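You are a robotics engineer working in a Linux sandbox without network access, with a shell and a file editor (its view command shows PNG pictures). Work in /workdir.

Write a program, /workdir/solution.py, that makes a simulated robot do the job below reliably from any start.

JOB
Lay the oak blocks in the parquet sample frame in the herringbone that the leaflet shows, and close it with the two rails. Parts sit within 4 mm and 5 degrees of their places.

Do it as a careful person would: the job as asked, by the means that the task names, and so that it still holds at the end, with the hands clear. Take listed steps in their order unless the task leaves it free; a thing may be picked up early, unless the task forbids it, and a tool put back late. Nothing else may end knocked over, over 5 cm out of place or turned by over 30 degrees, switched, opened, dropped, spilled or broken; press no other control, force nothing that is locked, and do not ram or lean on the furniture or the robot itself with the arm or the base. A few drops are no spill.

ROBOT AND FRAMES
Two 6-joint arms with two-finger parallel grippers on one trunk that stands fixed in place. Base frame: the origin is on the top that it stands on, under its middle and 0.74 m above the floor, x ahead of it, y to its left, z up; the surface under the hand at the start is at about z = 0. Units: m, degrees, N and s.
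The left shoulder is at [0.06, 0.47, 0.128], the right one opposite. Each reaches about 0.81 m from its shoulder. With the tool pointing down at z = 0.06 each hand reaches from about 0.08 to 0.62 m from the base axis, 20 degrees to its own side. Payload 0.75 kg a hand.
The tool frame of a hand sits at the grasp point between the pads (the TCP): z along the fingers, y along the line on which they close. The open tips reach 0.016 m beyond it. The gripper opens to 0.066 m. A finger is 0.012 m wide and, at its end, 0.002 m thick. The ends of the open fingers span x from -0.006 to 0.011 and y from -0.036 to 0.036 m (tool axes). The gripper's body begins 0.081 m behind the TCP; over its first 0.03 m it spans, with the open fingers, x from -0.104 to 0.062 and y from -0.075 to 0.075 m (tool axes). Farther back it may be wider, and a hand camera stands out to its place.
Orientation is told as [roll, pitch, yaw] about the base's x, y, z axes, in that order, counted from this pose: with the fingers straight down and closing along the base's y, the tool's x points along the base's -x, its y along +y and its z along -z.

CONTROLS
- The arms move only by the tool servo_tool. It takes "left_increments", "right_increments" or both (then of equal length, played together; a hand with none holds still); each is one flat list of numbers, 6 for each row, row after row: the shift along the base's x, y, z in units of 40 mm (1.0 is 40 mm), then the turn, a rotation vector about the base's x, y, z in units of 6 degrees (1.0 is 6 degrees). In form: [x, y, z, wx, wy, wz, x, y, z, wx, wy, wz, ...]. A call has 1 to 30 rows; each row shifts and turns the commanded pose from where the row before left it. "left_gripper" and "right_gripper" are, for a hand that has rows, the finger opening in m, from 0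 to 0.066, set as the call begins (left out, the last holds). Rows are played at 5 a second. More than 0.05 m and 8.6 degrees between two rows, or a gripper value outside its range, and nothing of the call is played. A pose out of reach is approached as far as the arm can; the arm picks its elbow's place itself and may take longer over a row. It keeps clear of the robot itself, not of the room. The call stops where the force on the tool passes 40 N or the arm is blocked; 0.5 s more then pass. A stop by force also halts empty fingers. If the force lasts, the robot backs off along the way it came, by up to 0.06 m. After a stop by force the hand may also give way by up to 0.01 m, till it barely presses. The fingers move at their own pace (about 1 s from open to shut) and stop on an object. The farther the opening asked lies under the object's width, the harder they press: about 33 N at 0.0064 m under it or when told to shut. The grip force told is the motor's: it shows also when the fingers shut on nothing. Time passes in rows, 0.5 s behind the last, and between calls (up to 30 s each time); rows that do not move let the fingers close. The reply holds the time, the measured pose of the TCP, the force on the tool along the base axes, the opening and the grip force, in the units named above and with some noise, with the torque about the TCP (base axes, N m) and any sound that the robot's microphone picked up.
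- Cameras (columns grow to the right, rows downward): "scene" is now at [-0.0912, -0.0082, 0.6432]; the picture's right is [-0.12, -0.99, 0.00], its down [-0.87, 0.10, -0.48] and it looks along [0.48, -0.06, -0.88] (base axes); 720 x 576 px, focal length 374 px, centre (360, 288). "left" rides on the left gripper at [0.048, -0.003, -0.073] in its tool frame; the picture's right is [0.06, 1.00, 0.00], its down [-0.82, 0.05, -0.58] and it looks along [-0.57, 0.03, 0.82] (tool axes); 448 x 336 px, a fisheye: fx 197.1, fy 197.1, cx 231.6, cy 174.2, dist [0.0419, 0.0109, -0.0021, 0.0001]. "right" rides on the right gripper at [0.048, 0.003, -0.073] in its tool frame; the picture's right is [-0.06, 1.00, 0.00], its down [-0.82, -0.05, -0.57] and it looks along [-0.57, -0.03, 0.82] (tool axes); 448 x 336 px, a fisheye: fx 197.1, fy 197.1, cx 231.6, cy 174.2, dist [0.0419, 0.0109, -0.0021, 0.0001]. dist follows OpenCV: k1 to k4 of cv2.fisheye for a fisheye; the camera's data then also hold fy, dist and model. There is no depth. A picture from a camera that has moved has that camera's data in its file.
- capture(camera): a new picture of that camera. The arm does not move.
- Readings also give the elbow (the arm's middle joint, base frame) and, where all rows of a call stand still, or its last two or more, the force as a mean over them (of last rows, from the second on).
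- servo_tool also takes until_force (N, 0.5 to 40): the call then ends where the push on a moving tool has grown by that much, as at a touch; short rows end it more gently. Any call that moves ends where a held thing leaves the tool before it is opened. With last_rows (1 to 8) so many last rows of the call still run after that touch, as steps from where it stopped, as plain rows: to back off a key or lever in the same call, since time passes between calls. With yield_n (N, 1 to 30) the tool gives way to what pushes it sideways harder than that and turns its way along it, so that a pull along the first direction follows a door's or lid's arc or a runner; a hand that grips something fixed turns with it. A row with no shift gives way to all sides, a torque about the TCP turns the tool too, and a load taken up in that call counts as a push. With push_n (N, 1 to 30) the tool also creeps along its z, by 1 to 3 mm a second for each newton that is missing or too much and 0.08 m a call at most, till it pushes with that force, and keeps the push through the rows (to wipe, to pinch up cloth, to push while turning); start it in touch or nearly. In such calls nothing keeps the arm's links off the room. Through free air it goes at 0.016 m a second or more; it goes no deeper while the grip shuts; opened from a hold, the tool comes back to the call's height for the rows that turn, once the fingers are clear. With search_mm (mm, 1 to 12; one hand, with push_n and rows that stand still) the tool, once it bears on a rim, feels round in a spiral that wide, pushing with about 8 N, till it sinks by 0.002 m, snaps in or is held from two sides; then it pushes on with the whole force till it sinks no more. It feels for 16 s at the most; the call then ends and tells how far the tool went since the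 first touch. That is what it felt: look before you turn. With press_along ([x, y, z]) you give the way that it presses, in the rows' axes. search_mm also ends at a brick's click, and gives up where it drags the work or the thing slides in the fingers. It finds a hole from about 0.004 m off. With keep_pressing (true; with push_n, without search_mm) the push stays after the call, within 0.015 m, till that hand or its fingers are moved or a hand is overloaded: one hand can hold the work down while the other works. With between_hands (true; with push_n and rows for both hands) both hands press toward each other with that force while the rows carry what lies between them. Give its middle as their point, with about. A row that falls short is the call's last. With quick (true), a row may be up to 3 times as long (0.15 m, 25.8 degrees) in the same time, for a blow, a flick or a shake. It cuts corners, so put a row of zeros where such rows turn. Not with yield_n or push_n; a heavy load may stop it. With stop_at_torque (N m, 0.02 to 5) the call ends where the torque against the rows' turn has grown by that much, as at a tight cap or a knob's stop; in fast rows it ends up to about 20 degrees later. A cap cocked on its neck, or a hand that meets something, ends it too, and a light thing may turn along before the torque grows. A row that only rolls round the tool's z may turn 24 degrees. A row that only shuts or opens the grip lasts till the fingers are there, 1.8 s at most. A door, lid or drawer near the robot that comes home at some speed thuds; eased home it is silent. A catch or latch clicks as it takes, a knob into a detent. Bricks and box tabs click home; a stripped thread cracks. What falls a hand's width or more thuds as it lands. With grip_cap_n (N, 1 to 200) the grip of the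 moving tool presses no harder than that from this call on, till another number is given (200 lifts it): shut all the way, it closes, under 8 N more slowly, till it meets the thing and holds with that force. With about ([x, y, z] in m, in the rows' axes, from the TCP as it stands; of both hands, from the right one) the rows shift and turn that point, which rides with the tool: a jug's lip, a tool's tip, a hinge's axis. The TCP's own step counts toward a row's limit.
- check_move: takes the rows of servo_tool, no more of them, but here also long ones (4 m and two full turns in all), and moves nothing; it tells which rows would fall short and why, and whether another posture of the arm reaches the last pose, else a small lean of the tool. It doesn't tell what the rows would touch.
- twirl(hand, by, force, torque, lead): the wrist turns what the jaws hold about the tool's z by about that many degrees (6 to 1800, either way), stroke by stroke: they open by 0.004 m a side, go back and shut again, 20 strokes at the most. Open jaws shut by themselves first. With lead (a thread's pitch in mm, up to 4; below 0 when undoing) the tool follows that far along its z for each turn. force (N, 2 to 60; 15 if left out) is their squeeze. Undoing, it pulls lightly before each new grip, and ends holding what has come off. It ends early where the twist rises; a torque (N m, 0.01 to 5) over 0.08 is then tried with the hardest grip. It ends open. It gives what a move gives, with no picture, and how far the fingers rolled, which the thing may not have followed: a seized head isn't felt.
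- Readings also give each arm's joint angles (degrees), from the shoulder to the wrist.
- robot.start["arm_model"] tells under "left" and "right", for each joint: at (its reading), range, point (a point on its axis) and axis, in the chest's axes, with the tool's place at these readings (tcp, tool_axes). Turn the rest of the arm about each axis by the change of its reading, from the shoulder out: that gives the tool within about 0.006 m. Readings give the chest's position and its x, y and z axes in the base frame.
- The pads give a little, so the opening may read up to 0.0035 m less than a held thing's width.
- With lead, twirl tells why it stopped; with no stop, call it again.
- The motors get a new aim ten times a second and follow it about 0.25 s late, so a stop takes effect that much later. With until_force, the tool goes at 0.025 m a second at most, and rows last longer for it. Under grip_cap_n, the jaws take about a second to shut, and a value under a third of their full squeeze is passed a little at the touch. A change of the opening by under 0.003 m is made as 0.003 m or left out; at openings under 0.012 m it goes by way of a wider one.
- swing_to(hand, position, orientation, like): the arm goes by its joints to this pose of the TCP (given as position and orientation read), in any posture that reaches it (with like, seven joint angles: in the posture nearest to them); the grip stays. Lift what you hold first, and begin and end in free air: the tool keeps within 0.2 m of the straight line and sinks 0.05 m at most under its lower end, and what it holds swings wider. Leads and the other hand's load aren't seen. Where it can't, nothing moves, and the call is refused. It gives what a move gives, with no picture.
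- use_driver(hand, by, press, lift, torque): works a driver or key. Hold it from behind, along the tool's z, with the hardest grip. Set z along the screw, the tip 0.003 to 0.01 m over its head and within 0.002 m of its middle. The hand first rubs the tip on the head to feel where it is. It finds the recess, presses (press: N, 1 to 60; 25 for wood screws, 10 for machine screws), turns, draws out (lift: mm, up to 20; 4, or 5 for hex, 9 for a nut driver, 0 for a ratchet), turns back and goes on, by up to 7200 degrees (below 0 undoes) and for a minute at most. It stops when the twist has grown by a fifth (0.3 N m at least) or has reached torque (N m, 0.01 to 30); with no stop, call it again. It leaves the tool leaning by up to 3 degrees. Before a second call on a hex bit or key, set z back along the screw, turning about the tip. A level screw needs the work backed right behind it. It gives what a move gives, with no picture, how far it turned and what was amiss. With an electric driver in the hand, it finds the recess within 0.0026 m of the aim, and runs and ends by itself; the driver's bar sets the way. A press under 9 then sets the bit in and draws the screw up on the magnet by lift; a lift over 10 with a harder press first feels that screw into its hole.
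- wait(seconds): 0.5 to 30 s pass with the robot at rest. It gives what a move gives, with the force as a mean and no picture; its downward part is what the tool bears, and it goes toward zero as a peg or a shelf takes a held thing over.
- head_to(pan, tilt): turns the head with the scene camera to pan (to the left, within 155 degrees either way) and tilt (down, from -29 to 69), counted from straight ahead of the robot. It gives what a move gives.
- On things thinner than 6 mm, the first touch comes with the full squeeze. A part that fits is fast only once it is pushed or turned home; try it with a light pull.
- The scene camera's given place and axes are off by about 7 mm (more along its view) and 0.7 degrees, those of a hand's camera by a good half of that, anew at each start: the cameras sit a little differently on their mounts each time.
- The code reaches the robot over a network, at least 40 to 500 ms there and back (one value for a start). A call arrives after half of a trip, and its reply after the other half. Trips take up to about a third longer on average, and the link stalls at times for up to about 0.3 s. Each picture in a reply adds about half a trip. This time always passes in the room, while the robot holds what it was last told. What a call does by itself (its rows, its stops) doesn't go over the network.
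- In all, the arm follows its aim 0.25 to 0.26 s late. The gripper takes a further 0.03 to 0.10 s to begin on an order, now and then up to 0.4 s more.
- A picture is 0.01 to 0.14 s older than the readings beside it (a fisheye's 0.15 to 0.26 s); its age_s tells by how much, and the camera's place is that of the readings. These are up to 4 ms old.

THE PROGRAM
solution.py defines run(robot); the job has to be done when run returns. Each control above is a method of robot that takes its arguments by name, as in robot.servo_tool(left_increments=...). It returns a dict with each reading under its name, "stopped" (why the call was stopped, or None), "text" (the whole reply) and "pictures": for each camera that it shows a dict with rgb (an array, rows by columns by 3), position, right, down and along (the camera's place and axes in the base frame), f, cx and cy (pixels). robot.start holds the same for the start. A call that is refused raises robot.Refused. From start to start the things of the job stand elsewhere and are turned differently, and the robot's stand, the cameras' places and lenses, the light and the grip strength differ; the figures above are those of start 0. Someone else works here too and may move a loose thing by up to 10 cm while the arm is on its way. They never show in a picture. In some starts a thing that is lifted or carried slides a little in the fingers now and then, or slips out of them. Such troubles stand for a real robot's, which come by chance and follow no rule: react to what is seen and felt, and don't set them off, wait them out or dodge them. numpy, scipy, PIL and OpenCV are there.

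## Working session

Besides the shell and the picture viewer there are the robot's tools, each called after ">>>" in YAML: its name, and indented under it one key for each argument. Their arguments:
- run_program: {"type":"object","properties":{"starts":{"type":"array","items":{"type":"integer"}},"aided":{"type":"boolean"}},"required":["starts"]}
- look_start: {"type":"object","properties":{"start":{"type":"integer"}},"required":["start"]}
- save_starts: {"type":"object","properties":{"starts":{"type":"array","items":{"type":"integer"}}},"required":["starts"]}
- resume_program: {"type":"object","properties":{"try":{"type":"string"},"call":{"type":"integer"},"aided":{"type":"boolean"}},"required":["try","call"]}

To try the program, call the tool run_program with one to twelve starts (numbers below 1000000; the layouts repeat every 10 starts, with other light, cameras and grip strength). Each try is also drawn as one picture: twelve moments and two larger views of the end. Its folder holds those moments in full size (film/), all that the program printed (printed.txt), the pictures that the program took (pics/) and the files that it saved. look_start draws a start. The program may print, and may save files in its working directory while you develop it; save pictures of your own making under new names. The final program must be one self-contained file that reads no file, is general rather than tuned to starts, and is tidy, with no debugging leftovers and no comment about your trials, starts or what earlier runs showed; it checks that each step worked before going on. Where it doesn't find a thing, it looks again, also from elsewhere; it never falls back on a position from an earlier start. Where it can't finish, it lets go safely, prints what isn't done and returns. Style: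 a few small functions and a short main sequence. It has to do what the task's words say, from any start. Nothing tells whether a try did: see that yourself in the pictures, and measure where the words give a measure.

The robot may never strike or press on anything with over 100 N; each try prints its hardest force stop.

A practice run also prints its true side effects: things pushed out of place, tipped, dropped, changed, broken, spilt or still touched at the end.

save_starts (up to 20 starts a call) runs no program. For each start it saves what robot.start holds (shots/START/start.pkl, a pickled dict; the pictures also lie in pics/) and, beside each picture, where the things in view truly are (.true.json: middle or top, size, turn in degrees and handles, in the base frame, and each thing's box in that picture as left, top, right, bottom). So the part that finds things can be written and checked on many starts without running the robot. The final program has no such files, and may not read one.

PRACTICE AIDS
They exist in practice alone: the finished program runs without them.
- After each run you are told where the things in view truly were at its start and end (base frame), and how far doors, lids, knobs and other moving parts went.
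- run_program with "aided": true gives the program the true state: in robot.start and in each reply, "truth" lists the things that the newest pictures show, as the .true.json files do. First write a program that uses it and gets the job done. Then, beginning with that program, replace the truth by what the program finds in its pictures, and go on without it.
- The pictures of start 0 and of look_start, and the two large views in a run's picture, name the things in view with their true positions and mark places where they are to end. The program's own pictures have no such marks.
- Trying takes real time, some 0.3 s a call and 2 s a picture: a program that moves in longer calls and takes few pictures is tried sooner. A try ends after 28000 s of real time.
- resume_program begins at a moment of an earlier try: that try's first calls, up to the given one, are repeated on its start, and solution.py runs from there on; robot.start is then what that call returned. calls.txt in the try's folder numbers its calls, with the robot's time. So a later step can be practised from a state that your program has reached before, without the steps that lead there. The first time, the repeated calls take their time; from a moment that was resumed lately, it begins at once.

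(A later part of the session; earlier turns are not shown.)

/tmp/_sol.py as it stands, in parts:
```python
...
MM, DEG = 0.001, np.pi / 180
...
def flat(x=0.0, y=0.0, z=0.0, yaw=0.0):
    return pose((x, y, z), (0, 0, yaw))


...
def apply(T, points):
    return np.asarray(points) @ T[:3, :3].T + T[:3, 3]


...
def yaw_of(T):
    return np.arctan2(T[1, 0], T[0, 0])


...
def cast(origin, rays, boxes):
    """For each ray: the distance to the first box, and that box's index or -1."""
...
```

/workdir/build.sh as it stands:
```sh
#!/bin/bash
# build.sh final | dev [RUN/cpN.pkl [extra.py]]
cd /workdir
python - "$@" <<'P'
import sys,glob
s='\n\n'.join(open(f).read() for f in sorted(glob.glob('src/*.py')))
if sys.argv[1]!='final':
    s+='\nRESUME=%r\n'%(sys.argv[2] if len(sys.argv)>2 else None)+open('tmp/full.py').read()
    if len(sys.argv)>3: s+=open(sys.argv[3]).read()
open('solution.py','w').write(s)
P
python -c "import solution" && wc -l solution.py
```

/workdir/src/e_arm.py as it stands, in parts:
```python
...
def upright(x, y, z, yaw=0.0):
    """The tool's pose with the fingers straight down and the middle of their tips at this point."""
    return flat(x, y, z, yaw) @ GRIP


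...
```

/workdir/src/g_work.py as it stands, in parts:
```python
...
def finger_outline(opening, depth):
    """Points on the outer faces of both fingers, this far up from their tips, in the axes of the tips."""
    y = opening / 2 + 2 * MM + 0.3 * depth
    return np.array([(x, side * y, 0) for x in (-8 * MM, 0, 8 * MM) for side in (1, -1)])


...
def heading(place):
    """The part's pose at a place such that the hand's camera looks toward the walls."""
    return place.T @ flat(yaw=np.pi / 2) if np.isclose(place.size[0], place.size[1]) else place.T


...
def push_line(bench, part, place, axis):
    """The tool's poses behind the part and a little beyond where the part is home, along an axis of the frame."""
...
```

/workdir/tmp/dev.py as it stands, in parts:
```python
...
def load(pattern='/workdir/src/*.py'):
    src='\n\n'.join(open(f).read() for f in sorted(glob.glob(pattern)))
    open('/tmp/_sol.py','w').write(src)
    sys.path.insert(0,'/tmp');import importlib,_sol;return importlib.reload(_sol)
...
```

```bash
cd /workdir && cat src/f_*.py src/g_*.py src/h_*.py
```

```text
# ---------------------------------------------------------------- what is where

TRAVEL = 0.048
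HEAD_POSES = [(0, 58), (-14, 62), (14, 62), (0, 50)]
CAMERA_SLACK = np.diag(np.repeat([0.4 * MM, 0.1 * DEG], 3) ** 2)
ARM_DRIFT = np.diag(np.r_[np.zeros(6), [0.3 * MM] * 3, np.zeros(3), [0.05 * DEG] * 6, np.zeros(12)] ** 2)


class Bench:
    """The two arms, and where the frame and the parts are as far as the cameras have told."""

    def __init__(self, robot):
        self.robot, self.arms = robot, [Arm(robot, "left"), Arm(robot, "right")]
        self.frame, self.fixed, self.pegs, self.parts, self.laid = None, [], [], [], {}

    def in_frame(self, box):
        return box.at(self.frame @ box.T)

    def loose(self):
        return [part for part in self.parts if part not in self.laid.values()]

    def room(self, points, but=None):
        """The distance from each point to the nearest thing."""
        middle = np.reshape(points, (-1, 3)).mean(0)
        near = [box for box in self.fixed + self.pegs + self.parts if box is not but and box.distance(middle) < 0.2]
        return np.min([box.distance(points) for box in near] + [np.full(np.shape(points)[:-1], 0.1)], 0)

    def travel(self, arm, goal, opening=None):
        """Take the hand to the goal over everything on the table, short of the leaflet, with the other hand away."""
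        for other in self.arms:
            if other is not arm and (other.side * other.tool[1, 3] < 0.42 or arm.side * goal[1, 3] < -0.1):
                self.park(other)
        here, there = tips_of(arm.tool), tips_of(goal)
        yaws = [arm.roll(T) + arm.swing(T) for T in (arm.tool, goal)]
        height = TRAVEL + (THICK - arm.depth() if arm.load else 0)
        short = 0.47 - max(0.11, arm.load.size[0] / 2 + 0.04 if arm.load else 0)
        if norm(here[:2] - there[:2]) < 0.03 and abs(yaws[0] - yaws[1]) < 0.3:
            height, short = max(here[2], there[2]), 1
        ends = [np.r_[p[:2], max(p[2], height), yaw] for p, yaw in zip((here, there), yaws)]
        a, b = (np.r_[min(end[0], short), end[1:]] for end in ends)
        lift = raised(arm.tool, ends[0][2] - here[2])
        arm.move(lift, *(upright(*p) for p in (a, (a + b) / 2, b)), raised(goal, ends[1][2] - there[2]), opening=opening)
        if arm.miss(goal) > 5 * MM:
            arm.move(goal, speed=0.1)

    def park(self, arm):
        if arm.miss(arm.park) > 0.02:
            self.travel(arm, arm.park)

    def survey(self):
        """Find the frame and the loose parts with the head camera."""
        for arm in self.arms:
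            self.park(arm)
        for pan, tilt in HEAD_POSES:
            self.robot.head_to(pan=pan, tilt=tilt)
            view = View(self.robot.capture(camera="scene")["pictures"]["scene"])
            maps = colour_maps(view)
            if self.frame is None:
                self.first_sight(view, maps)
            else:
                self.second_sight(view, maps)
            if len(self.parts) == len(PLACES):
                return

    def first_sight(self, view, maps):
        frame = find_frame(view, maps)
        if frame is None:
            return
        self.fixed = [box.at(frame @ box.T) for box in FRAME]
        self.parts = find_on_table(view, maps, PLACES, self.fixed)
        for _ in range(2):
            freedoms = [Freedom([view], spread_of((0, 0, 7 * MM), (0.7 * DEG, 0.7 * DEG, 0)))]
            freedoms += [Freedom(group, sliding(10 * MM, 2 * DEG)) for group in [self.fixed] + [[p] for p in self.parts]]
            fit_edges(view, self.fixed + self.parts, [], freedoms)
        self.frame = self.fixed[0].T @ inv(FRAME[0].T)
        self.pegs = [self.in_frame(peg) for peg in PEGS]

    def second_sight(self, view, maps):
        known = self.fixed + list(self.laid.values())
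        camera = Freedom([view], spread_of(7 * MM, 0.7 * DEG))
        fit_edges(view, known + self.loose(), [], [camera], 14)
        freedoms = [camera] + [Freedom([part], sliding(2 * MM, DEG)) for part in self.loose()]
        tally = fit_edges(view, known + self.loose(), [], freedoms)
        self.parts = [part for part in self.parts if part in known or support(tally, part) > 0.6]
        self.parts += find_on_table(view, maps, self.missing(), self.fixed + self.parts)

    def missing(self):
        kinds = list(PLACES)
        for part in self.parts:
            kinds.remove(next(kind for kind in kinds if alike(kind, part)))
        return kinds

    def look(self, arm, part=None, doubt=4 * MM):
        """Take a picture with the hand's camera; learn where the hand is, what it holds, and where the part is."""
        arm.doubt = arm.doubt + ARM_DRIFT
        view, rates = arm.picture()
        mask_fingers(view, arm.tool, arm.opening)
        if arm.load:
            self.check_load(arm, view)
        prior = rates @ arm.doubt @ rates.T + CAMERA_SLACK
        camera = Freedom([view], np.linalg.cholesky(prior))
        held = [arm.load] if arm.load else []
        others = [p for p in self.parts if p is not part and p is not arm.load and norm(p.centre - view.eye) < 0.35]
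        freedoms = [Freedom([p], sliding(2 * MM, DEG) if p in self.loose() else sliding(0.4 * MM, 0.2 * DEG)) for p in others]
        boxes, focus = self.fixed + others, [part] if part else []
        reach = np.clip(3 * view.f[0] * np.sqrt(np.trace(prior[:3, :3]) / 0.15 ** 2 + np.trace(prior[3:, 3:])), 8, 44)
        tally = fit_edges(view, boxes, focus + held, [camera] + freedoms, reach)
        if part:
            own = Freedom([part], sliding(doubt, doubt / 0.08))
            fit_edges(view, [part], boxes, [own], 30)
            tally = fit_edges(view, boxes + focus, held, [camera, own] + freedoms)
        self.view, self.tally = view, tally
        if not part and sum(total for _, total in tally.values()) < 40:
            return
        if support(tally) < 0.5 or part and support(tally, part) < 0.6:
            for freedom in freedoms + ([own] if part else []):
                freedom.set(0 * freedom.z)
            raise Trouble(f"the {arm.name} camera does not show {'the ' + name_of(part) if part else 'what it should'}")
        arm.learn(rates, prior, camera.step, camera.covariance)

    def check_load(self, arm, view):
        """Measure how the part sits in the fingers."""
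        part, tool = arm.load, arm.tool
        part.T = tool @ arm.in_hand
        freedom = Freedom([part], spread_of((4 * MM, 0.5 * MM, 2 * MM), (0.5 * DEG, 3 * DEG, 0.7 * DEG), tool))
        tally = fit_edges(view, [part], [box for box in self.fixed + self.parts if box is not part], [freedom], 24)
        self.load_tally = tally
        if support(tally) > 0.6:
            arm.in_hand = inv(tool) @ part.T

    def calibrate(self, arm):
        """Look at the frame from several sides, to learn how far this arm's readings are off."""
        middle = self.fixed[0].centre + (-0.02, 0.07 * arm.side, 0)
        middle[1] = np.clip(middle[1], arm.shoulder[1] - 0.44, arm.shoulder[1] + 0.44)
        found, seen = False, 0
        for dx, height, yaw, lean in [(0, 0.16, 0, 0), (0, 0.07, 0, 0), (0, 0.1, -80, 0), (-0.02, 0.1, 50, 15),
                                      (-0.03, 0.12, -30, -15), (0, 0.06, -45, 0), (-0.03, 0.2, 20, 0)]:
            goal = upright(middle[0] + dx, middle[1], height, arm.side * yaw * DEG) @ pose(turn=(0, lean * DEG, 0))
            try:
                self.travel(arm, goal, OPEN)
                if not found and seen:
                    found = arm.measure_mount()
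                self.look(arm)
                seen += 1
            except Trouble:
                continue
            if found and seen > 4:
                return
        raise Trouble(f"the {arm.name} hand could not be measured against the frame")
# ---------------------------------------------------------------- picking up and putting down

DEEP, SHALLOW = 14 * MM, 8.5 * MM


def finger_outline(opening, depth):
    """Points on the outer faces of both fingers, this far up from their tips, in the axes of the tips."""
    y = opening / 2 + 2 * MM + 0.3 * depth
    return np.array([(x, side * y, 0) for x in (-8 * MM, 0, 8 * MM) for side in (1, -1)])


def best_grip(bench, arm, part, depth):
    """The tool's pose and opening with the most room around the fingers, or None."""
    best, width = (-np.inf, None), part.size[1]
    for T in same_poses(part):
        for along in np.linspace(-0.2, 0.2, 5) * min(part.size[0] - 0.03, 0.1):
            tips = T @ flat(along, 0, part.size[2] / 2 - depth)
            hold = tips @ GRIP
            if not arm.reaches(hold, drawn_back(hold, 0.06)):
                continue
            ahead = apply(hold, [(x, y, 0) for x in (-0.104, 0.062) for y in (-0.075, 0.075)])[:, 0].max()
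            cost = 0.2 * abs(along) + 0.5 * MM * abs(arm.roll(hold)) + 0.1 * max(ahead - 0.49, 0)
            for opening in width + np.arange(6, 25, 3) * MM:
                outside = bench.room(apply(tips, finger_outline(opening, depth)), part).min()
                margin = min(outside + 2 * MM, (opening - width) / 2)
                if margin > 1.5 * MM and margin - cost > best[0]:
                    best = (margin - cost, (hold, opening))
    return best[1]


def approach(bench, arm, part, depth):
    """Hover over the part and measure it, till the grip that it calls for lies right under the hand."""
    grip = best_grip(bench, arm, part, depth)
    for _ in range(3):
        if grip is None:
            break
        bench.travel(arm, drawn_back(grip[0], depth + 30 * MM), OPEN)
        bench.look(arm, part)
        grip = best_grip(bench, arm, part, depth)
        if grip and arm.miss(drawn_back(grip[0], depth + 30 * MM)) < 20 * MM:
            return grip
    raise Trouble(f"there is no room to grip the {name_of(part)}")


def pick(bench, arm, part, depth):
    """Take the part by its sides, with the fingertips this deep under its top."""
    hold, opening = approach(bench, arm, part, depth)
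    arm.settle(drawn_back(hold, depth + 7 * MM), 2.5 * MM, opening=opening)
    if not arm.settle(hold, 2.5 * MM, tries=3) and arm.miss(hold) > 4 * MM:
        raise Trouble(f"the fingers did not get down around the {name_of(part)}")
    arm.grip(0)
    arm.load, arm.in_hand = part, pose((inv(arm.tool) @ part.T)[:3, 3] * (1, 0, 1)) @ DOWN
    if not arm.holds():
        raise Trouble(f"the fingers did not close on the {name_of(part)}")
    arm.move(raised(hold, 25 * MM), speed=0.08)
    bench.look(arm)


def let_go(arm):
    """Open the fingers a little and draw them back."""
    part, tool, depth = arm.load, arm.tool, arm.depth()
    part.T, arm.load = tool @ arm.in_hand, None
    arm.grip(arm.opening + 7 * MM)
    arm.move(drawn_back(tool, depth + 12 * MM), speed=0.06)


def lower(arm, T, margin):
    """Lower the held part straight to this pose; tells whether it got all the way down."""
    goal = T @ inv(arm.in_hand)
    arm.settle(raised(goal, THICK + 5 * MM), np.clip(0.55 * margin, 1.5 * MM, 3 * MM), arm.load.size[0] / 2, tries=8)
    arm.move(raised(goal, 3 * MM), speed=0.04, touching=True)
    for press in (1.5 * MM, 3 * MM):
        if arm.tool[2, 3] < goal[2, 3] + 8 * MM:
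            arm.move(raised(goal, -press), speed=0.03, touching=True)
        if arm.tool[2, 3] < goal[2, 3] + press:
            return True
    arm.move(raised(goal, THICK + 12 * MM), speed=0.06)
    return False


def free_spot(bench, arm):
    """A pose for the held part on the table, clear of everything: before the frame, or on the arm's own side."""
    part, best = arm.load, (-np.inf, None)
    spots = [(x, y, np.pi / 2) for x in (0.135, 0.15) for y in np.arange(-0.08, 0.081, 0.02)]
    spots += [(x, y * arm.side, 0) for x in np.arange(0.24, 0.4, 0.03) for y in np.arange(0.22, 0.56, 0.03)]
    for x, y, yaw in spots:
        T = min(same_poses(part.at(flat(x, y, THICK / 2, yaw))), key=lambda T: abs(arm.roll(T @ GRIP)))
        score = min(bench.room(apply(T, part.section()), part).min(), 0.025) - 0.02 * abs(y)
        if score > best[0] and arm.reaches(T @ inv(arm.in_hand)):
            best = (score, T)
    return best[1]


def put_aside(bench, arm):
    """Put the held part down on the table, if possible where both hands reach it."""
    part, spot = arm.load, free_spot(bench, arm)
    bench.travel(arm, raised(spot, TRAVEL) @ inv(arm.in_hand))
    bench.look(arm)
    if not lower(arm, spot, 10 * MM):
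        raise Trouble(f"the {name_of(part)} did not get down to the table")
    let_go(arm)
    part.T = flat(*part.centre[:2], THICK / 2, yaw_of(part.T))


def heading(place):
    """The part's pose at a place such that the hand's camera looks toward the walls."""
    return place.T @ flat(yaw=np.pi / 2) if np.isclose(place.size[0], place.size[1]) else place.T


def carrier(bench, part, place, depth):
    """The arm that takes the part next, and whether it reaches the place too."""
    goals = [flat(0, shift, height) @ heading(place) @ GRIP for shift in (0, -0.015) for height in (0, TRAVEL)]
    arms = [arm for arm in bench.arms if best_grip(bench, arm, part, depth)]
    if not arms:
        raise Trouble(f"no hand can take the {name_of(part)}")
    able = [arm for arm in arms if arm.reaches(*goals)]
    return min(able or arms, key=lambda arm: norm(arm.shoulder - place.centre)), bool(able)


def bring(bench, part, place, depth):
    """Carry the part to above its place, by way of the other hand where its own does not reach."""
    for _ in range(3):
        arm, direct = carrier(bench, part, place, depth)
        pick(bench, arm, part, depth if direct else DEEP)
        if direct:
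            bench.travel(arm, raised(heading(place), TRAVEL - FLOOR) @ inv(arm.in_hand))
            return arm
        put_aside(bench, arm)
    raise Trouble(f"the {name_of(part)} could not be passed to the other hand")


# ---------------------------------------------------------------- laying the blocks

def landing(bench, arm, place):
    """The pose close to its place at which the held block and the fingers go down with the most room, and that room."""
    part = arm.load
    fingers = apply(inv(GRIP @ arm.in_hand), finger_outline(part.size[1], arm.depth())) * (1, 1, 0)
    points = np.vstack([part.section(), fingers]) + (0, 0, 3 * MM)
    steps = -np.r_[2:9, 10:16, 18:33:2] * MM
    shifts = np.array([(x, y) for x in steps for y in steps if max(x, y) > -16 * MM]) @ bench.frame[:3, :2].T
    best = (-np.inf, None, 0)
    for turn in np.arange(-9, 10, 1.5) * DEG:
        T = heading(place) @ flat(yaw=turn)
        margin = bench.room(apply(T, points) + shifts[:, None], part).min(1)
        score = np.minimum(margin, 5 * MM) - 0.04 * norm(shifts) - 0.003 * abs(turn)
        if score.max() > best[0]:
            best = (score.max(), pose(shifts[score.argmax()]) @ T, margin[score.argmax()])
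    if best[2] < 0.5 * MM:
        raise Trouble(f"there is no room for the {name_of(part)} at its place")
    return best[1:]


def set_in(bench, arm, place):
    """Set the held block down on the board next to its place."""
    part = arm.load
    for _ in range(4):
        bench.look(arm)
        T, margin = landing(bench, arm, place)
        if lower(arm, T, margin):
            let_go(arm)
            part.T = flat(*part.centre[:2], T[2, 3], yaw_of(part.T))
            return
    raise Trouble(f"the {name_of(part)} did not go down to the board")


def push_line(bench, part, place, axis):
    """The tool's poses behind the part and a little beyond where the part is home, along an axis of the frame."""
    way, aside, yaw = bench.frame[:3, axis], bench.frame[:3, 1 - axis], yaw_of(heading(place))
    face = part.centre - way * np.min(part.size / 2 / (np.abs(way @ part.T[:3, :3]) + 1e-9))
    to_go = (place.centre - face) @ way - np.abs(way @ place.T[:3, :3]) @ place.size / 2
    stout = 8 * MM if abs(flat(yaw=yaw)[:3, 0] @ way) > 0.7 else 5 * MM
    start, end = face - way * (stout + 6 * MM), face + way * (to_go - stout + 4 * MM) + aside * MM
    return upright(*start, yaw), upright(*end, yaw)


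def take_over(bench, arm, *goals):
    """This arm if it reaches the goals, else the other one."""
    for arm in [arm] + bench.arms:
        if arm.reaches(*goals):
            return arm
    raise Trouble("neither hand reaches that far")


def push(bench, arm, part, place, axis):
    """Push the block home along one axis of the frame with the shut fingertips."""
    start, end = push_line(bench, part, place, axis)
    arm = take_over(bench, arm, start, end, raised(start, TRAVEL))
    if norm(gap(arm.tool, start)[:3]) > 0.2:
        bench.travel(arm, raised(start, TRAVEL), OPEN)
        bench.look(arm)
    arm.move(raised(start, 26 * MM), opening=0)
    arm.settle(raised(start, 18 * MM), 2.5 * MM)
    if not arm.settle(start, 3 * MM, tries=3):
        raise Trouble(f"the fingers did not get down behind the {name_of(part)}")
    arm.move(end, speed=0.03, touching=True)
    way = bench.frame[:3, axis]
    back = pose(-10 * MM * way) @ end
    arm.move(back, raised(back, 24 * MM), speed=0.08)
    part.T = flat(*part.centre + way * ((place.centre - part.centre) @ way), yaw_of(heading(place)))
    return arm


def inspect(bench, arm, part):
    """Measure a part in the frame from over its outer corner, where both of its free sides show."""
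    extent = np.abs(bench.frame[:3, :2].T @ part.T[:3, :3]) @ np.minimum(part.size, 0.13)
    above = upright(*(part.centre - bench.frame[:3, :2] @ extent / 2.4)[:2], 0.075, yaw_of(bench.frame) + 45 * DEG)
    arm = take_over(bench, arm, above)
    bench.travel(arm, above, OPEN)
    bench.look(arm, part, 3 * MM)
    return arm


def overhang(bench, part, place):
    """How far the part stands out from its place on the two open sides."""
    ours, theirs = (apply(inv(bench.frame), box.corners())[:, :2].min(0) for box in (part, place))
    return theirs - ours


def push_home(bench, arm, part, place):
    """Push the block on its long side and on its end, till the camera shows it home."""
    side = int(abs(heading(place)[:3, 1] @ bench.frame[:3, 1]) > 0.7)
    for allowed in np.array([1.0, 1.0, 1.3, 1.6, 2.0]) * MM:
        arm = inspect(bench, arm, part)
        axes = [axis for axis in (side, 1 - side) if overhang(bench, part, place)[axis] > allowed]
        if not axes and misfit(part, place) < 3 * MM:
            return
        for axis in axes:
            arm = push(bench, arm, part, place, axis)
    raise Trouble(f"the {name_of(part)} does not go home")


def lay_block(bench, part, place):
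    arm = min(bench.arms, key=lambda arm: norm(arm.shoulder - place.centre))
    if not beside(part, place):
        hemmed_in = place.size[0] < 1.5 * CELL and min(place.distance(peg.centre) for peg in bench.pegs) < 20 * MM
        arm = bring(bench, part, place, SHALLOW if hemmed_in else DEEP)
        set_in(bench, arm, place)
    push_home(bench, arm, part, place)


def beside(part, place):
    """Whether the block lies on the board so near its place that pushes get it there."""
    turn = min(norm(gap(T, place.T)[3:]) for T in same_poses(part))
    return alike(part, place) and abs(part.centre[2] - place.centre[2]) < 2 * MM and turn < 15 * DEG and misfit(part, place) < 0.04


# ---------------------------------------------------------------- closing with the rails

def thread_rail(bench, arm, place):
    """Lower the held rail onto its pegs, circling till they have entered the holes."""
    part = arm.load
    bench.look(arm)
    goal, depth = heading(place) @ inv(arm.in_hand), arm.depth()
    show = lambda tag: print("   ", tag, gap(heading(place), arm.tool @ arm.in_hand) / np.repeat([MM, DEG], 3))
    print("   depth", depth * 1e3, arm.opening * 1e3)
    arm.settle(raised(goal, THICK + 4 * MM), 1.8 * MM, part.size[0] / 2, tries=8)
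    show("above")
    arm.settle(raised(goal, 18 * MM), 1.5 * MM, part.size[0] / 2, tries=4)
    show("close")
    arm.move(raised(goal, depth - 1 * MM), speed=0.02, touching=True)
    show("down")
    for radius in (1.5 * MM, 2.5 * MM, 3.5 * MM):
        if arm.tool[2, 3] < goal[2, 3] + depth + 1.5 * MM:
            break
        circle = [flat(radius * np.cos(a), radius * np.sin(a), depth - 3 * MM) @ goal for a in np.arange(0, 7, 0.7)]
        arm.move(*circle, raised(goal, depth - 3 * MM), speed=0.02, touching=True)
        show("circle")
    let_go(arm)
    part.T = heading(place)


def lay_rail(bench, part, place):
    arm = bring(bench, part, place, SHALLOW)
    bench.robot.checkpoint()
    thread_rail(bench, arm, place)
    arm = inspect(bench, arm, part)
# ---------------------------------------------------------------- the job

def choose(bench, kind):
    """The loose part for this place: one that is in the frame already, else the one from the fitting side."""
    parts = sorted((p for p in bench.loose() if alike(upright_kind(p), kind)), key=lambda p: p.centre[1])
    places = sorted((p for p in PLACES if p not in bench.laid and alike(p, kind)), key=lambda p: p.centre[1])
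    if not parts:
        raise Trouble(f"no {name_of(kind)} is to be seen")
    in_frame = [p for p in parts if bench.fixed[0].distance(p.centre * (1, 1, 0)) < 20 * MM and p.centre[2] > 14 * MM]
    return in_frame[0] if in_frame else parts[min(places.index(kind), len(parts) - 1)]


def upright_kind(part):
    return part


def regroup(bench):
    """After a step that failed: put down what is held, take the hands away and look at everything anew."""
    for arm in bench.arms:
        if arm.holds():
            put_aside(bench, arm)
        elif arm.load:
            arm.load.T, arm.load = arm.tool @ arm.in_hand, None
        if tips_of(arm.tool)[2] < TRAVEL:
            arm.move(drawn_back(arm.tool, 40 * MM), speed=0.06, opening=arm.opening + 4 * MM)
    bench.survey()


def fill(bench, kind):
    """Get a part into this place, starting over where a step fails."""
    trouble = None
    for _ in range(6):
        try:
            if trouble:
                regroup(bench)
            part = choose(bench, kind)
            (lay_rail if kind in RAILS else lay_block)(bench, part, bench.in_frame(kind))
            bench.laid[kind] = part
            return
        except Trouble as error:
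            trouble = error
            print(f"Trying again: {trouble}.")
    raise trouble


def run(robot):
    bench = Bench(robot)
    for arm in bench.arms:
        arm.move(arm.park)
    bench.survey()
    for arm in bench.arms:
        bench.calibrate(arm)
    for kind in PLACES:
        fill(bench, kind)
    for arm in bench.arms:
        bench.park(arm)
```

```bash
cd /workdir && cat tmp/full.py tmp/devrun.py tmp/dev.py tmp/t_looks.py; ls runs/011_start4 runs/010_start1 runs/011_start10
```

```text
import sys; sys.path.insert(0,'/workdir/tmp')
import devrun
_run,_fill=run,fill
def fill(bench,kind):
    if kind in bench.laid: return
    bench.robot.bench=bench;bench.robot.checkpoint();_fill(bench,kind)
def run(robot):
    robot=devrun.Tap(robot);devrun.hook(globals(),robot)
    try:
        if RESUME:
            bench=robot.restore('/workdir/runs/'+RESUME);resumed(bench)
        else: _run(robot)
    finally:
        robot.save()
def resumed(bench):
    for kind in PLACES: fill(bench,kind)
    for arm in bench.arms: bench.park(arm)
"""dev wrapper: logs all calls, annotates looks"""
import pickle,time,os,numpy as np,cv2
np.set_printoptions(linewidth=200,suppress=True,precision=1)
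class Tap:
    def __init__(s,robot): s._r=robot;s.start=robot.start;s.Refused=robot.Refused;s.log=[('start',{},robot.start)];s.n=0;s.truth=robot.start.get('truth');s.t=0;s.pic=0;s.start0=robot.start;s.lenient=0;s.looks=[]
    def __getattr__(s,k):
        if k.startswith('__'): raise AttributeError(k)
        f=getattr(s._r,k)
        def g(**kw):
            s.n+=1;r=f(**kw);s.log.append((k,kw,r));s.t=r.get('time',s.t)
            if r.get('truth'): s.truth=r['truth']
            if r.get('stopped') or 'sound' in r['text'] or 'heard' in r['text'] or 'reach' in r['text']: print('   #',s.n,[l for l in r['text'].split('\n') if not l.startswith(('left_','right_','chest','head','truth','left j','right j','time'))])
            return r
        return g
    def __reduce__(s): return (int,())
    def save(s): pickle.dump(s.log,open('log.pkl','wb'));pickle.dump(s.looks,open('looks.pkl','wb'))
    def checkpoint(s):
        b=s.bench;bx=lambda l:[(x.wood,x.size,x.T) for x in l];P=s.G['PLACES']
        d=dict(start={k:v for k,v in s.start0.items() if k!='pictures'},frame=b.frame,fixed=bx(b.fixed),pegs=bx(b.pegs),parts=bx(b.parts),laid={P.index(k):b.parts.index(v) for k,v in b.laid.items()},
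            arms=[dict({k:v for k,v in vars(a).items() if k not in('robot','chain','load')},load=b.parts.index(a.load) if a.load else None) for a in b.arms])
        pickle.dump(d,open('cp%d.pkl'%s.n,'wb'));print('CHECKPOINT',s.n)
    def restore(s,f):
        d=pickle.load(open(f,'rb'));G=s.G;s.start=s.start0=d['start'];b=G['Bench'](s);bx=lambda l:[G['Box'](*x) for x in l]
        b.frame=d['frame'];b.fixed,b.pegs,b.parts=bx(d['fixed']),bx(d['pegs']),bx(d['parts'])
        for x in b.parts: x.size=min([p.size for p in G['PLACES']],key=lambda z:np.abs(z-x.size).sum())
        b.laid={G['PLACES'][k]:b.parts[v] for k,v in d['laid'].items()}
        for a,e in zip(b.arms,d['arms']):
            vars(a).update(e);a.load=None if e['load'] is None else b.parts[e['load']]
        s.bench=b;return b
def truth_boxes(G,T):
    o=[]
    for t in T or []:
        if 'leaf' in t['name']: continue
        w='light' if 'light' in t['name'] else 'dark' if 'dark' in t['name'] else 'rail'
        b=G['Box'](w,np.array(t['size']),G['flat'](*t['centre'],t['yaw']*np.pi/180));b.tilt=t.get('tilt',0);o.append(b)
    return o
def draw(G,view,boxes,sc=2,others=()):
    im=cv2.resize(view.rgb[:,:,::-1].clip(0,255).astype(np.uint8),None,fx=sc,fy=sc,interpolation=cv2.INTER_CUBIC)
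    m=cv2.resize(view.clear,None,fx=sc,fy=sc,interpolation=cv2.INTER_NEAREST)
    im[(m==0)&(cv2.dilate(m,np.ones((3,3)))>0)]=(255,128,0)
    pts,n,st,_=G['edge_points'](view,boxes,others,4)
    if len(pts):
        px=view.project(pts);off,ma=G['edge_evidence'](view,px,n,st,4);ok=((ma>0.12)&(np.abs(off)<1.2)).any(1)
        for p,o in zip(px,ok):
            cv2.circle(im,tuple(np.rint(((p+.5)*sc-.5)*8).astype(int)),8,(0,255,0) if o else (0,0,255),-1,cv2.LINE_AA,3)
    return im
def hook(G,tap):
    tap.G=G;B=G['Bench'];look=B.look;inv=G['inv'];os.makedirs('dbg',exist_ok=True);D=np.pi/180
    def rel(F,b):
        T=inv(F)@b.T;return np.r_[T[:3,3]*1e3,(G['yaw_of'](T)/D+45)%90-45]
    def vs_truth(bench,part):
        if not tap.truth: return ''
        TF=G['flat'](.4045,.1575 if bench.frame[1,3]>.11 else .0575)
        c=[b for b in truth_boxes(G,tap.truth) if b.wood==part.wood and abs(b.size[0]-part.size[0])<.012]
        if not c: return ' (not in truth)'
        b=min(c,key=lambda b:np.linalg.norm(rel(TF,b)[:3]-rel(bench.frame,part)[:3]))
        s=' est-true '+str(rel(bench.frame,part)-rel(TF,b))
        pl=min([p for p in G['PLACES'] if G['alike'](p,part)],key=lambda p:np.linalg.norm(p.centre*1e3-rel(TF,b)[:3]))
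        d=rel(TF,b)-rel(np.eye(4),pl)
        if np.linalg.norm(d[:2])<45: s+=' TRUE-PLACE '+str(d)+(' tilt %s'%b.tilt if b.tilt else '')
        return s
    def look2(bench,arm,part=None,*a,**k):
        t0=time.process_time();T0=arm.tool;ok='FAIL'
        try:
            r=look(bench,arm,part,*a,**k);ok='';return r
        except G['Trouble']:
            if not getattr(tap,'lenient',0) or part is None or part.centre[2]<.015: raise
        finally:
            if arm.load: arm.load.T=arm.tool@arm.in_hand
            g=G['gap'](T0,arm.tool);tl=bench.tally
            s='%d look%d %s %s sup %.2f/%d corr %s'%(tap.n,tap.pic,arm.name[0],ok,G['support'](tl),sum(v[1] for v in tl.values()),np.r_[g[:3]*1e3,g[3:]/D])
            if part: s+=' %s %d/%d'%(G['name_of'](part),*tl[part])+vs_truth(bench,part)
            if arm.load:
                h=arm.in_hand@G['DOWN'];s+=' load %d/%d '%bench.load_tally[arm.load]+str(np.r_[h[:3,3]*1e3,G['gap'](np.eye(4),h)[3:]/D])+vs_truth(bench,arm.load)
            print(s,'%.1fs'%(time.process_time()-t0))
            v=bench.view;tap.looks.append(dict(n=tap.n,T=v.T,clear=np.packbits(v.clear),frame=bench.frame,arm=arm.name,boxes=[(b.wood,b.size,b.T) for b in bench.fixed+bench.parts],part=(bench.fixed+bench.parts).index(part) if part else None,load=(bench.fixed+bench.parts).index(arm.load) if arm.load else None))
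            cv2.imwrite('dbg/%03d.jpg'%tap.pic,draw(G,bench.view,bench.fixed+bench.parts));tap.pic+=1
    B.look=look2
    A=G['Arm'];settle=A.settle
    def settle2(arm,goal,*a,**k):
        n=tap.n;r=settle(arm,goal,*a,**k);g=G['gap'](goal,arm.tool)
        if not r or tap.n-n>3: print('   settle',tap.n-n,r,np.r_[g[:3]*1e3,g[3:]/D])
        return r
    A.settle=settle2
    mm=A.measure_mount
    def mm2(arm):
        r=mm(arm);print('   mount',r,arm.errors[:3]*1e3,arm.errors[3:6]/D);return r
    A.measure_mount=mm2
import sys,glob,pickle
def load(pattern='/workdir/src/*.py'):
    src='\n\n'.join(open(f).read() for f in sorted(glob.glob(pattern)))
    open('/tmp/_sol.py','w').write(src)
    sys.path.insert(0,'/tmp');import importlib,_sol;return importlib.reload(_sol)
S=load();globals().update({k:v for k,v in vars(S).items() if not k.startswith('__')})
np.set_printoptions(linewidth=200,suppress=True,precision=2)
def truth_boxes(T):
    o=[]
    for t in T:
        if 'leaf' in t['name']: continue
        w='light' if 'light' in t['name'] else 'dark' if 'dark' in t['name'] else 'rail'
        o.append(Box(w,np.array(t['size']),flat(*t['centre'],t['yaw']*DEG)))
    return o
def draw(view,boxes,sc=2,others=()):
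    im=cv2.resize(view.rgb[:,:,::-1].clip(0,255).astype(np.uint8),None,fx=sc,fy=sc,interpolation=cv2.INTER_CUBIC)
    m=cv2.resize(view.clear,None,fx=sc,fy=sc,interpolation=cv2.INTER_NEAREST)
    im[(m==0)&(cv2.dilate(m,np.ones((3,3)))>0)]=(255,128,0)
    pts,n,st,_=edge_points(view,boxes,others,4)
    if len(pts):
        px=view.project(pts);off,ma=edge_evidence(view,px,n,st,4);ok=((ma>0.15)&(np.abs(off)<1)).any(1)
        for p,o in zip(px,ok):
            cv2.circle(im,tuple(np.rint(((p+.5)*sc-.5)*8).astype(int)),8,(0,255,0) if o else (0,0,255),-1,cv2.LINE_AA,3)
    return im
def montage(ims,cols,f='/workdir/tmp/a.png'):
    h=max(i.shape[0] for i in ims);w=max(i.shape[1] for i in ims)
    ims=[np.pad(i,((0,h-i.shape[0]),(0,w-i.shape[1]),(0,0))) for i in ims]
    while len(ims)%cols: ims.append(np.zeros_like(ims[0]))
    cv2.imwrite(f,np.vstack([np.hstack(ims[i:i+cols]) for i in range(0,len(ims),cols)]))
def looks_of(run):
    log=pickle.load(open(f'/workdir/runs/{run}/log.pkl','rb'));out=[]
    for L in pickle.load(open(f'/workdir/runs/{run}/looks.pkl','rb')):
        v=View(log[L['n']][2]['pictures'][L['arm']]);v.T=L['T'];v.clear=np.unpackbits(L['clear']).reshape(v.clear.shape)
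        bs=[Box(*b) for b in L['boxes']];L['truth']=log[L['n']][2].get('truth')
        out.append((v,bs,L))
    return out
import sys; sys.path.insert(0,'tmp')
from dev import *
import time
run=sys.argv[1];sel=list(map(int,sys.argv[2:]));ims=[]
for k,(v,bs,L) in enumerate(looks_of(run)):
    if sel and k not in sel: continue
    t=time.time();fs=[Freedom([v],spread_of(.001,.1*DEG))]+[Freedom([b],sliding(.001,.5*DEG)) for b in bs[3:]]
    tl=fit_edges(v,bs,[],fs);f=L['part'] or L['load']
    print(k,'%.2f/%d'%(support(tl),sum(x[1] for x in tl.values())),(name_of(bs[f]),'%d/%d'%tl[bs[f]],fs[f-2].step[:2]*1e3,np.sqrt(np.diag(fs[f-2].covariance))[:2]*1e3) if f else '','%.2f'%(time.time()-t))
    if sel: ims.append(draw(v,bs,1.4))
if sel: montage(ims,3)
runs/010_start1:
calls.txt
cp67.pkl
dbg
film
film.png
log.pkl
looks.pkl
pics
printed.txt
solution.py

runs/011_start10:
calls.txt
cp44.pkl
dbg
film
film.png
log.pkl
looks.pkl
pics
printed.txt
solution.py

runs/011_start4:
calls.txt
cp101.pkl
cp137.pkl
cp172.pkl
cp215.pkl
cp270.pkl
cp317.pkl
cp351.pkl
cp392.pkl
cp425.pkl
cp45.pkl
cp461.pkl
cp499.pkl
dbg
film
film.png
log.pkl
looks.pkl
pics
printed.txt
solution.py
```

View /workdir/start0/pics/000_scene.png

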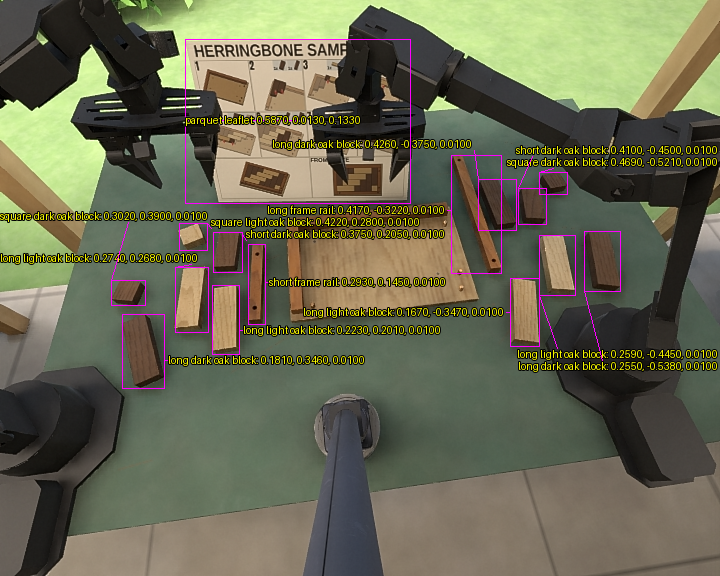

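```bash
cd /workdir && tail -5 runs/010_start1/calls.txt | cut -c1-200; head -3 runs/010_start1/calls.txt | cut -c1-200; wc -l runs/010_start1/calls.txt; tail -20 runs/010_start1/printed.txt | cut -c1-250; python -c "
import pickle
d=pickle.load(open('runs/010_start1/cp67.pkl','rb'));print(d['laid']);print({k:v for k,v in d['arms'][0].items() if k not in ('doubt','errors')})"; grep -n CHECK runs/011_start4/printed.txt | tail -3; tail -40 runs/011_start4/printed.txt | cut -c1-220
```

```text
569 1070.0 s servo_tool
570 1072.0 s servo_tool
571 1072.9 s servo_tool
572 1073.2 s capture
573 1076.5 s servo_tool
1 3.5 s servo_tool
2 6.8 s servo_tool
3 8.1 s head_to
573 runs/010_start1/calls.txt
  File "<frozen runpy>", line 88, in _run_code
  File "solution.py", line 1107, in run
    else: lay_rail(bench,place,part)
          ~~~~~~~~^^^^^^^^^^^^^^^^^^
  File "solution.py", line 1092, in lay_rail
    arm = bring(bench, part, place, 8 * MM)
  File "solution.py", line 1036, in bring
    bench.travel(arm, raised(spot, 45 * MM) @ inv(arm.in_hand))
    ~~~~~~~~~~~~^^^^^^^^^^^^^^^^^^^^^^^^^^^^^^^^^^^^^^^^^^^^^^^
  File "solution.py", line 762, in travel
    arm.move(lift, *(upright(*p) for p in (a, (a + b) / 2, b)), raised(goal, ends[1][2] - there[2]), opening=opening)
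    ~~~~~~~~^^^^^^^^^^^^^^^^^^^^^^^^^^^^^^^^^^^^^^^^^^^^^^^^^^^^^^^^^^^^^^^^^^^^^^^^^^^^^^^^^^^^^^^^^^^^^^^^^^^^^^^^^
  File "solution.py", line 671, in move
    self.send(commands, opening)
    ~~~~~~~~~^^^^^^^^^^^^^^^^^^^
  File "solution.py", line 660, in send
    raise Trouble(f"the {self.name} arm was stopped: {reply['stopped'] or 'out of reach'}")
<run_path>.Trouble: the left arm was stopped: stopped in row 10 (left hand): the held thing left the tool; the commanded pose is now the measured one
{0: 8, 1: 10, 2: 12, 3: 2, 4: 0, 5: 1, 6: 3, 7: 13, 8: 11, 9: 9, 10: 7, 11: 4}
{'name': 'left', 'side': 1, 'shoulder': array([0.0601, 0.4701, 0.1281]), 'reading': array([[-9.99742609e-01, -2.26639785e-02,  1.02916524e-03,
         2.51300000e-01],
       [-2.26873336e-02,  9.98713444e-01, -4.53513121e-02,
         5.33400000e-01],
       [-1.22121771e-16, -4.53629881e-02, -9.98970570e-01,
         2.73900000e-01],
       [ 0.00000000e+00,  0.00000000e+00,  0.00000000e+00,
         1.00000000e+00]]), 'opening': 0.0476, 'q': array([-0.36191355, -0.49769852,  1.89007553,  0.04334478,  1.76498785,
       -0.33207533]), 'command': array([[-0.99963857, -0.02678415,  0.00231249,  0.25089529],
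       [-0.02684699,  0.99906956, -0.03375283,  0.53656141],
       [-0.0014063 , -0.03380271, -0.99942754,  0.27338921],
       [ 0.        ,  0.        ,  0.        ,  1.        ]]), 'sag': array([ 0.00257814,  0.01209   , -0.00718316,  0.01417972,  0.00837027,
        0.00122993]), 'in_hand': array([[-9.99896329e-01,  1.02577381e-02,  1.01049490e-02,
         3.48242641e-03],
       [ 1.02731307e-02,  9.99946146e-01,  1.47254061e-03,
        -1.44587228e-05],
       [-1.00892998e-02,  1.57619742e-03, -9.99947859e-01,
         1.18377589e-02],
       [ 0.00000000e+00,  0.00000000e+00,  0.00000000e+00,
         1.00000000e+00]]), 'load': None}
75:CHECKPOINT 425
81:CHECKPOINT 461
88:CHECKPOINT 499
Trying again: the fingers did not get down behind the square light block.
592 look80 r  sup 0.95/593 corr [ 0.3 -0.   0.1 -0.   0.  -0.1] square light block 57/58 est-true [0.2 0.2 0.  0.3] TRUE-PLACE [-1.6 -6.4  0.  -2. ] 0.3s
   settle 3 False [-0.2 -0.1  3.7  0.2 -0.2  0.1]
Trying again: the fingers did not get down behind the square light block.
606 look81 r  sup 0.95/587 corr [ 0.2  0.3  0.   0.   0.  -0. ] square light block 56/59 est-true [ 0.3  0.2  0.  -0.2] TRUE-PLACE [-1.6 -6.4  0.  -2. ] 0.3s
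   settle 3 False [ 0.2  1.   3.6  0.4 -0.1  0.2]
Trying again: the fingers did not get down behind the square light block.
622 look82 r  sup 0.95/588 corr [ 0.1  0.1  0.1 -0.   0.  -0. ] square light block 57/58 est-true [0.3 0.1 0.  0. ] TRUE-PLACE [-1.6 -6.4  0.  -2. ] 0.3s
   settle 3 False [ 0.3  1.   3.9  0.2 -0.2  0.1]
Trying again: the fingers did not get down behind the square light block.
638 look83 r  sup 0.95/586 corr [-0.1  0.   0.1  0.1 -0.  -0.1] square light block 57/58 est-true [0.2 0.2 0.  0.2] TRUE-PLACE [-1.6 -6.4  0.  -2. ] 0.3s
   settle 3 False [ 0.3  1.2  3.7  0.3 -0.4  0.2]
Trying again: the fingers did not get down behind the square light block.
Traceback (most recent call last):
  File "solution.py", line 1251, in run
    else: _run(robot)
          ~~~~^^^^^^^
  File "solution.py", line 1235, in run
    fill(bench, kind)
    ~~~~^^^^^^^^^^^^^
  File "solution.py", line 1245, in fill
    bench.robot.bench=bench;bench.robot.checkpoint();_fill(bench,kind)
                                                     ~~~~~^^^^^^^^^^^^
  File "solution.py", line 1224, in fill
    raise trouble
  File "solution.py", line 1218, in fill
    (lay_rail if kind in RAILS else lay_block)(bench, part, bench.in_frame(kind))
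    ~~~~~~~~~~~~~~~~~~~~~~~~~~~~~~~~~~~~~~~~~~^^^^^^^^^^^^^^^^^^^^^^^^^^^^^^^^^^^
  File "solution.py", line 1141, in lay_block
    push_home(bench, arm, part, place)
    ~~~~~~~~~^^^^^^^^^^^^^^^^^^^^^^^^^
  File "solution.py", line 1131, in push_home
    arm = push(bench, arm, part, place, axis)
  File "solution.py", line 1097, in push
    raise Trouble(f"the fingers did not get down behind the {name_of(part)}")
<run_path>.Trouble: the fingers did not get down behind the square light block
```

```bash
cd /workdir && python - <<'P'
import re
s=open('src/g_work.py').read()
a=s.index('def push_line');b=s.index('def take_over')
s=s[:a]+'''def push_line(bench, part, place, axis):
    """The tool's poses behind the part and a little beyond where the part is home, along an axis of the frame."""
    way, aside, yaw = bench.frame[:3, axis], bench.frame[:3, 1 - axis], yaw_of(heading(place))
    stout = 8 * MM if abs(flat(yaw=yaw)[:3, 0] @ way) > 0.7 else 5 * MM
    fingers, best = apply(flat(yaw=yaw), finger_outline(0, 4 * MM)), (-np.inf, None)
    for offset in np.arange(-14, 15, 2) * MM:
        line = part.centre + aside * offset
        face = line - way * (0.2 - cast(line - way * 0.2, way[None], [part])[0][0])
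        to_go = (place.centre - face) @ way - np.abs(way @ place.T[:3, :3]) @ place.size / 2
        start, end = face - way * (stout + 6 * MM), face + way * (to_go - stout + 4 * MM) + aside * MM
        room = bench.room(np.linspace(start, face - way * stout, 3)[:, None] + fingers, part).min()
        if min(room, 4.5 * MM) - 0.05 * abs(offset) > best[0]:
            best = (min(room, 4.5 * MM) - 0.05 * abs(offset), (upright(*start, yaw), upright(*end, yaw)))
    return best[1]


'''+s[b:]
open('src/g_work.py','w').write(s)
P
./build.sh dev 011_start4/cp499.pkl
```

```text
1262 solution.py
```

>>> resume_program:
  try: "011_start4"
  call: 499
  aided: true

```text
start 4: the program crashed; ended at 1346 s after 320 calls; force stops 0; side effects: none; picture: runs/012_start4/film.png
truly, at the start (base frame, m): long light oak block middle [0.231, 0.293, 0.01], turned -9.0 degrees; long light oak block middle [0.254, -0.272, 0.01], turned 3.0 degrees; long light oak block middle [0.22, 0.386, 0.01], turned 2.0 degrees; square light oak block middle [0.442, 0.38, 0.01], turned 17.0 degrees; square dark oak block middle [0.463, -0.431, 0.01], turned -14.0 degrees; long light oak block middle [0.199, -0.362, 0.01], turned -3.0 degrees; long dark oak block middle [0.262, 0.474, 0.01], turned -11.0 degrees; short dark oak block middle [0.383, 0.288, 0.01], turned -20.0 degrees; short dark oak block middle [0.373, -0.351, 0.01], turned 7.0 degrees; long dark oak block middle [0.239, -0.438, 0.01], turned -5.0 degrees; square dark oak block middle [0.512, 0.432, 0.01], turned 3.0 degrees; long dark oak block middle [0.429, -0.28, 0.01], turned 9.0 degrees; short frame rail middle [0.286, 0.22, 0.01], turned 0.0 degrees; long frame rail middle [0.399, -0.21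, 0.01], turned 0.0 degrees
truly, at the end (base frame, m): long light oak block middle [0.3, 0.053, 0.022], turned 90.0 degrees; long light oak block middle [0.342, 0.011, 0.022], turned 90.0 degrees; long light oak block middle [0.258, 0.094, 0.022], turned 90.0 degrees; square light oak block middle [0.258, -0.114, 0.022], turned 180.0 degrees; square dark oak block middle [0.258, 0.011, 0.022], turned -90.0 degrees; long light oak block middle [0.383, -0.03, 0.022], turned 90.0 degrees; long dark oak block middle [0.341, 0.137, 0.022], turned 0.0 degrees; short dark oak block middle [0.362, 0.095, 0.022], turned 0.0 degrees; short dark oak block middle [0.279, -0.031, 0.022], turned 0.0 degrees; long dark oak block middle [0.341, -0.114, 0.022], turned 0.0 degrees; square dark oak block middle [0.383, 0.053, 0.022], turned 0.0 degrees; long dark oak block middle [0.299, -0.072, 0.022], turned 180.0 degrees; short frame rail middle [0.32, -0.148, 0.022], turned 180.0 degrees; long frame rail middle [0.174, -0.001, 0.01], turned -90.0 degrees
   depth 8.77066774593629 20.6
    above [ 0.6  0.6 24.  -0.1 -0.3  0.3]
    close [ 0.3 -0.3 18.3  0.3  0.  -0.1]
    down [ 1.3  0.2  9.6  0.1 -0.3 -0.2]
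248 look31 r  sup 0.91/733 corr [0.2 0.3 0.4 0.1 0.  0. ] short rail 120/148 est-true [ 0.2 -0.3  0.  -0.2] TRUE-PLACE [-0.   0.5  0.   0. ] 0.2s
CHECKPOINT 248
251 look32 r  sup 0.91/532 corr [-0.5 -0.3  0.1 -0.1 -0.1 -0.1] long rail 90/90 est-true [-1.3 -0.4  0.   0. ] 0.2s
260 look33 r  sup 0.88/203 corr [ 0.  -0.2  0.3 -0.   0.  -0.1] load 75/77 [ 2.7 -0.6 18.2 -0.1 -0.2 -0.1] est-true [-1.5 -0.3 -0.2  0.3] 0.1s
CHECKPOINT 262
264 look34 r  sup 0.92/202 corr [-0.   0.2 -0.1  0.  -0.   0. ] load 73/76 [-0.4 -0.9 18.8 -0.1 -0.2 -0.2] est-true [-0.2  3.2 -0.5 -0.3] TRUE-PLACE [-0.5  1.  36.   0. ] 0.1s
   depth 7.1564804207759956 20.9
    above [-0.9 -0.3 22.8 -0.1  0.  -0. ]
   settle 4 False [ 2.5 -0.2  1.3  0.2 -0.3 -0.4]
    close [ 2.6 -0.1 19.3  0.2 -0.3 -0.4]
    down [ 2.   2.2 18.1  0.9 -0.4  0. ]
    circle [ 2.4  4.4 17.6  1.4 -0.4 -0.3]
    circle [ 2.4  4.7 17.3  1.5 -0.5  0. ]
    circle [ 2.2  4.8 16.6  1.4 -0.7  0. ]
279 look35 r FAIL sup 0.79/700 corr [-0.  -0.1  0.  -0.   0.   0. ] long rail 29/101 est-true [50.5 -0.  12.  -0. ] 0.2s
Trying again: the right camera does not show the long rail.
Trying again: no long rail is to be seen.
Trying again: no long rail is to be seen.
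Trying again: no long rail is to be seen.
Trying again: no long rail is to be seen.
Trying again: no long rail is to be seen.
Traceback (most recent call last):
  File "solution.py", line 1256, in run
    bench=robot.restore('/workdir/runs/'+RESUME);resumed(bench)
                                                 ~~~~~~~^^^^^^^
  File "solution.py", line 1261, in resumed
    for kind in PLACES: fill(bench,kind)
                        ~~~~^^^^^^^^^^^^
  File "solution.py", line 1251, in fill
    bench.robot.bench=bench;bench.robot.checkpoint();_fill(bench,kind)
                                                     ~~~~~^^^^^^^^^^^^
  File "solution.py", line 1230, in fill
    raise trouble
  File "solution.py", line 1223, in fill
    part = choose(bench, kind)
  File "solution.py", line 1195, in choose
    raise Trouble(f"no {name_of(kind)} is to be seen")
<run_path>.Trouble: no long rail is to be seen
```

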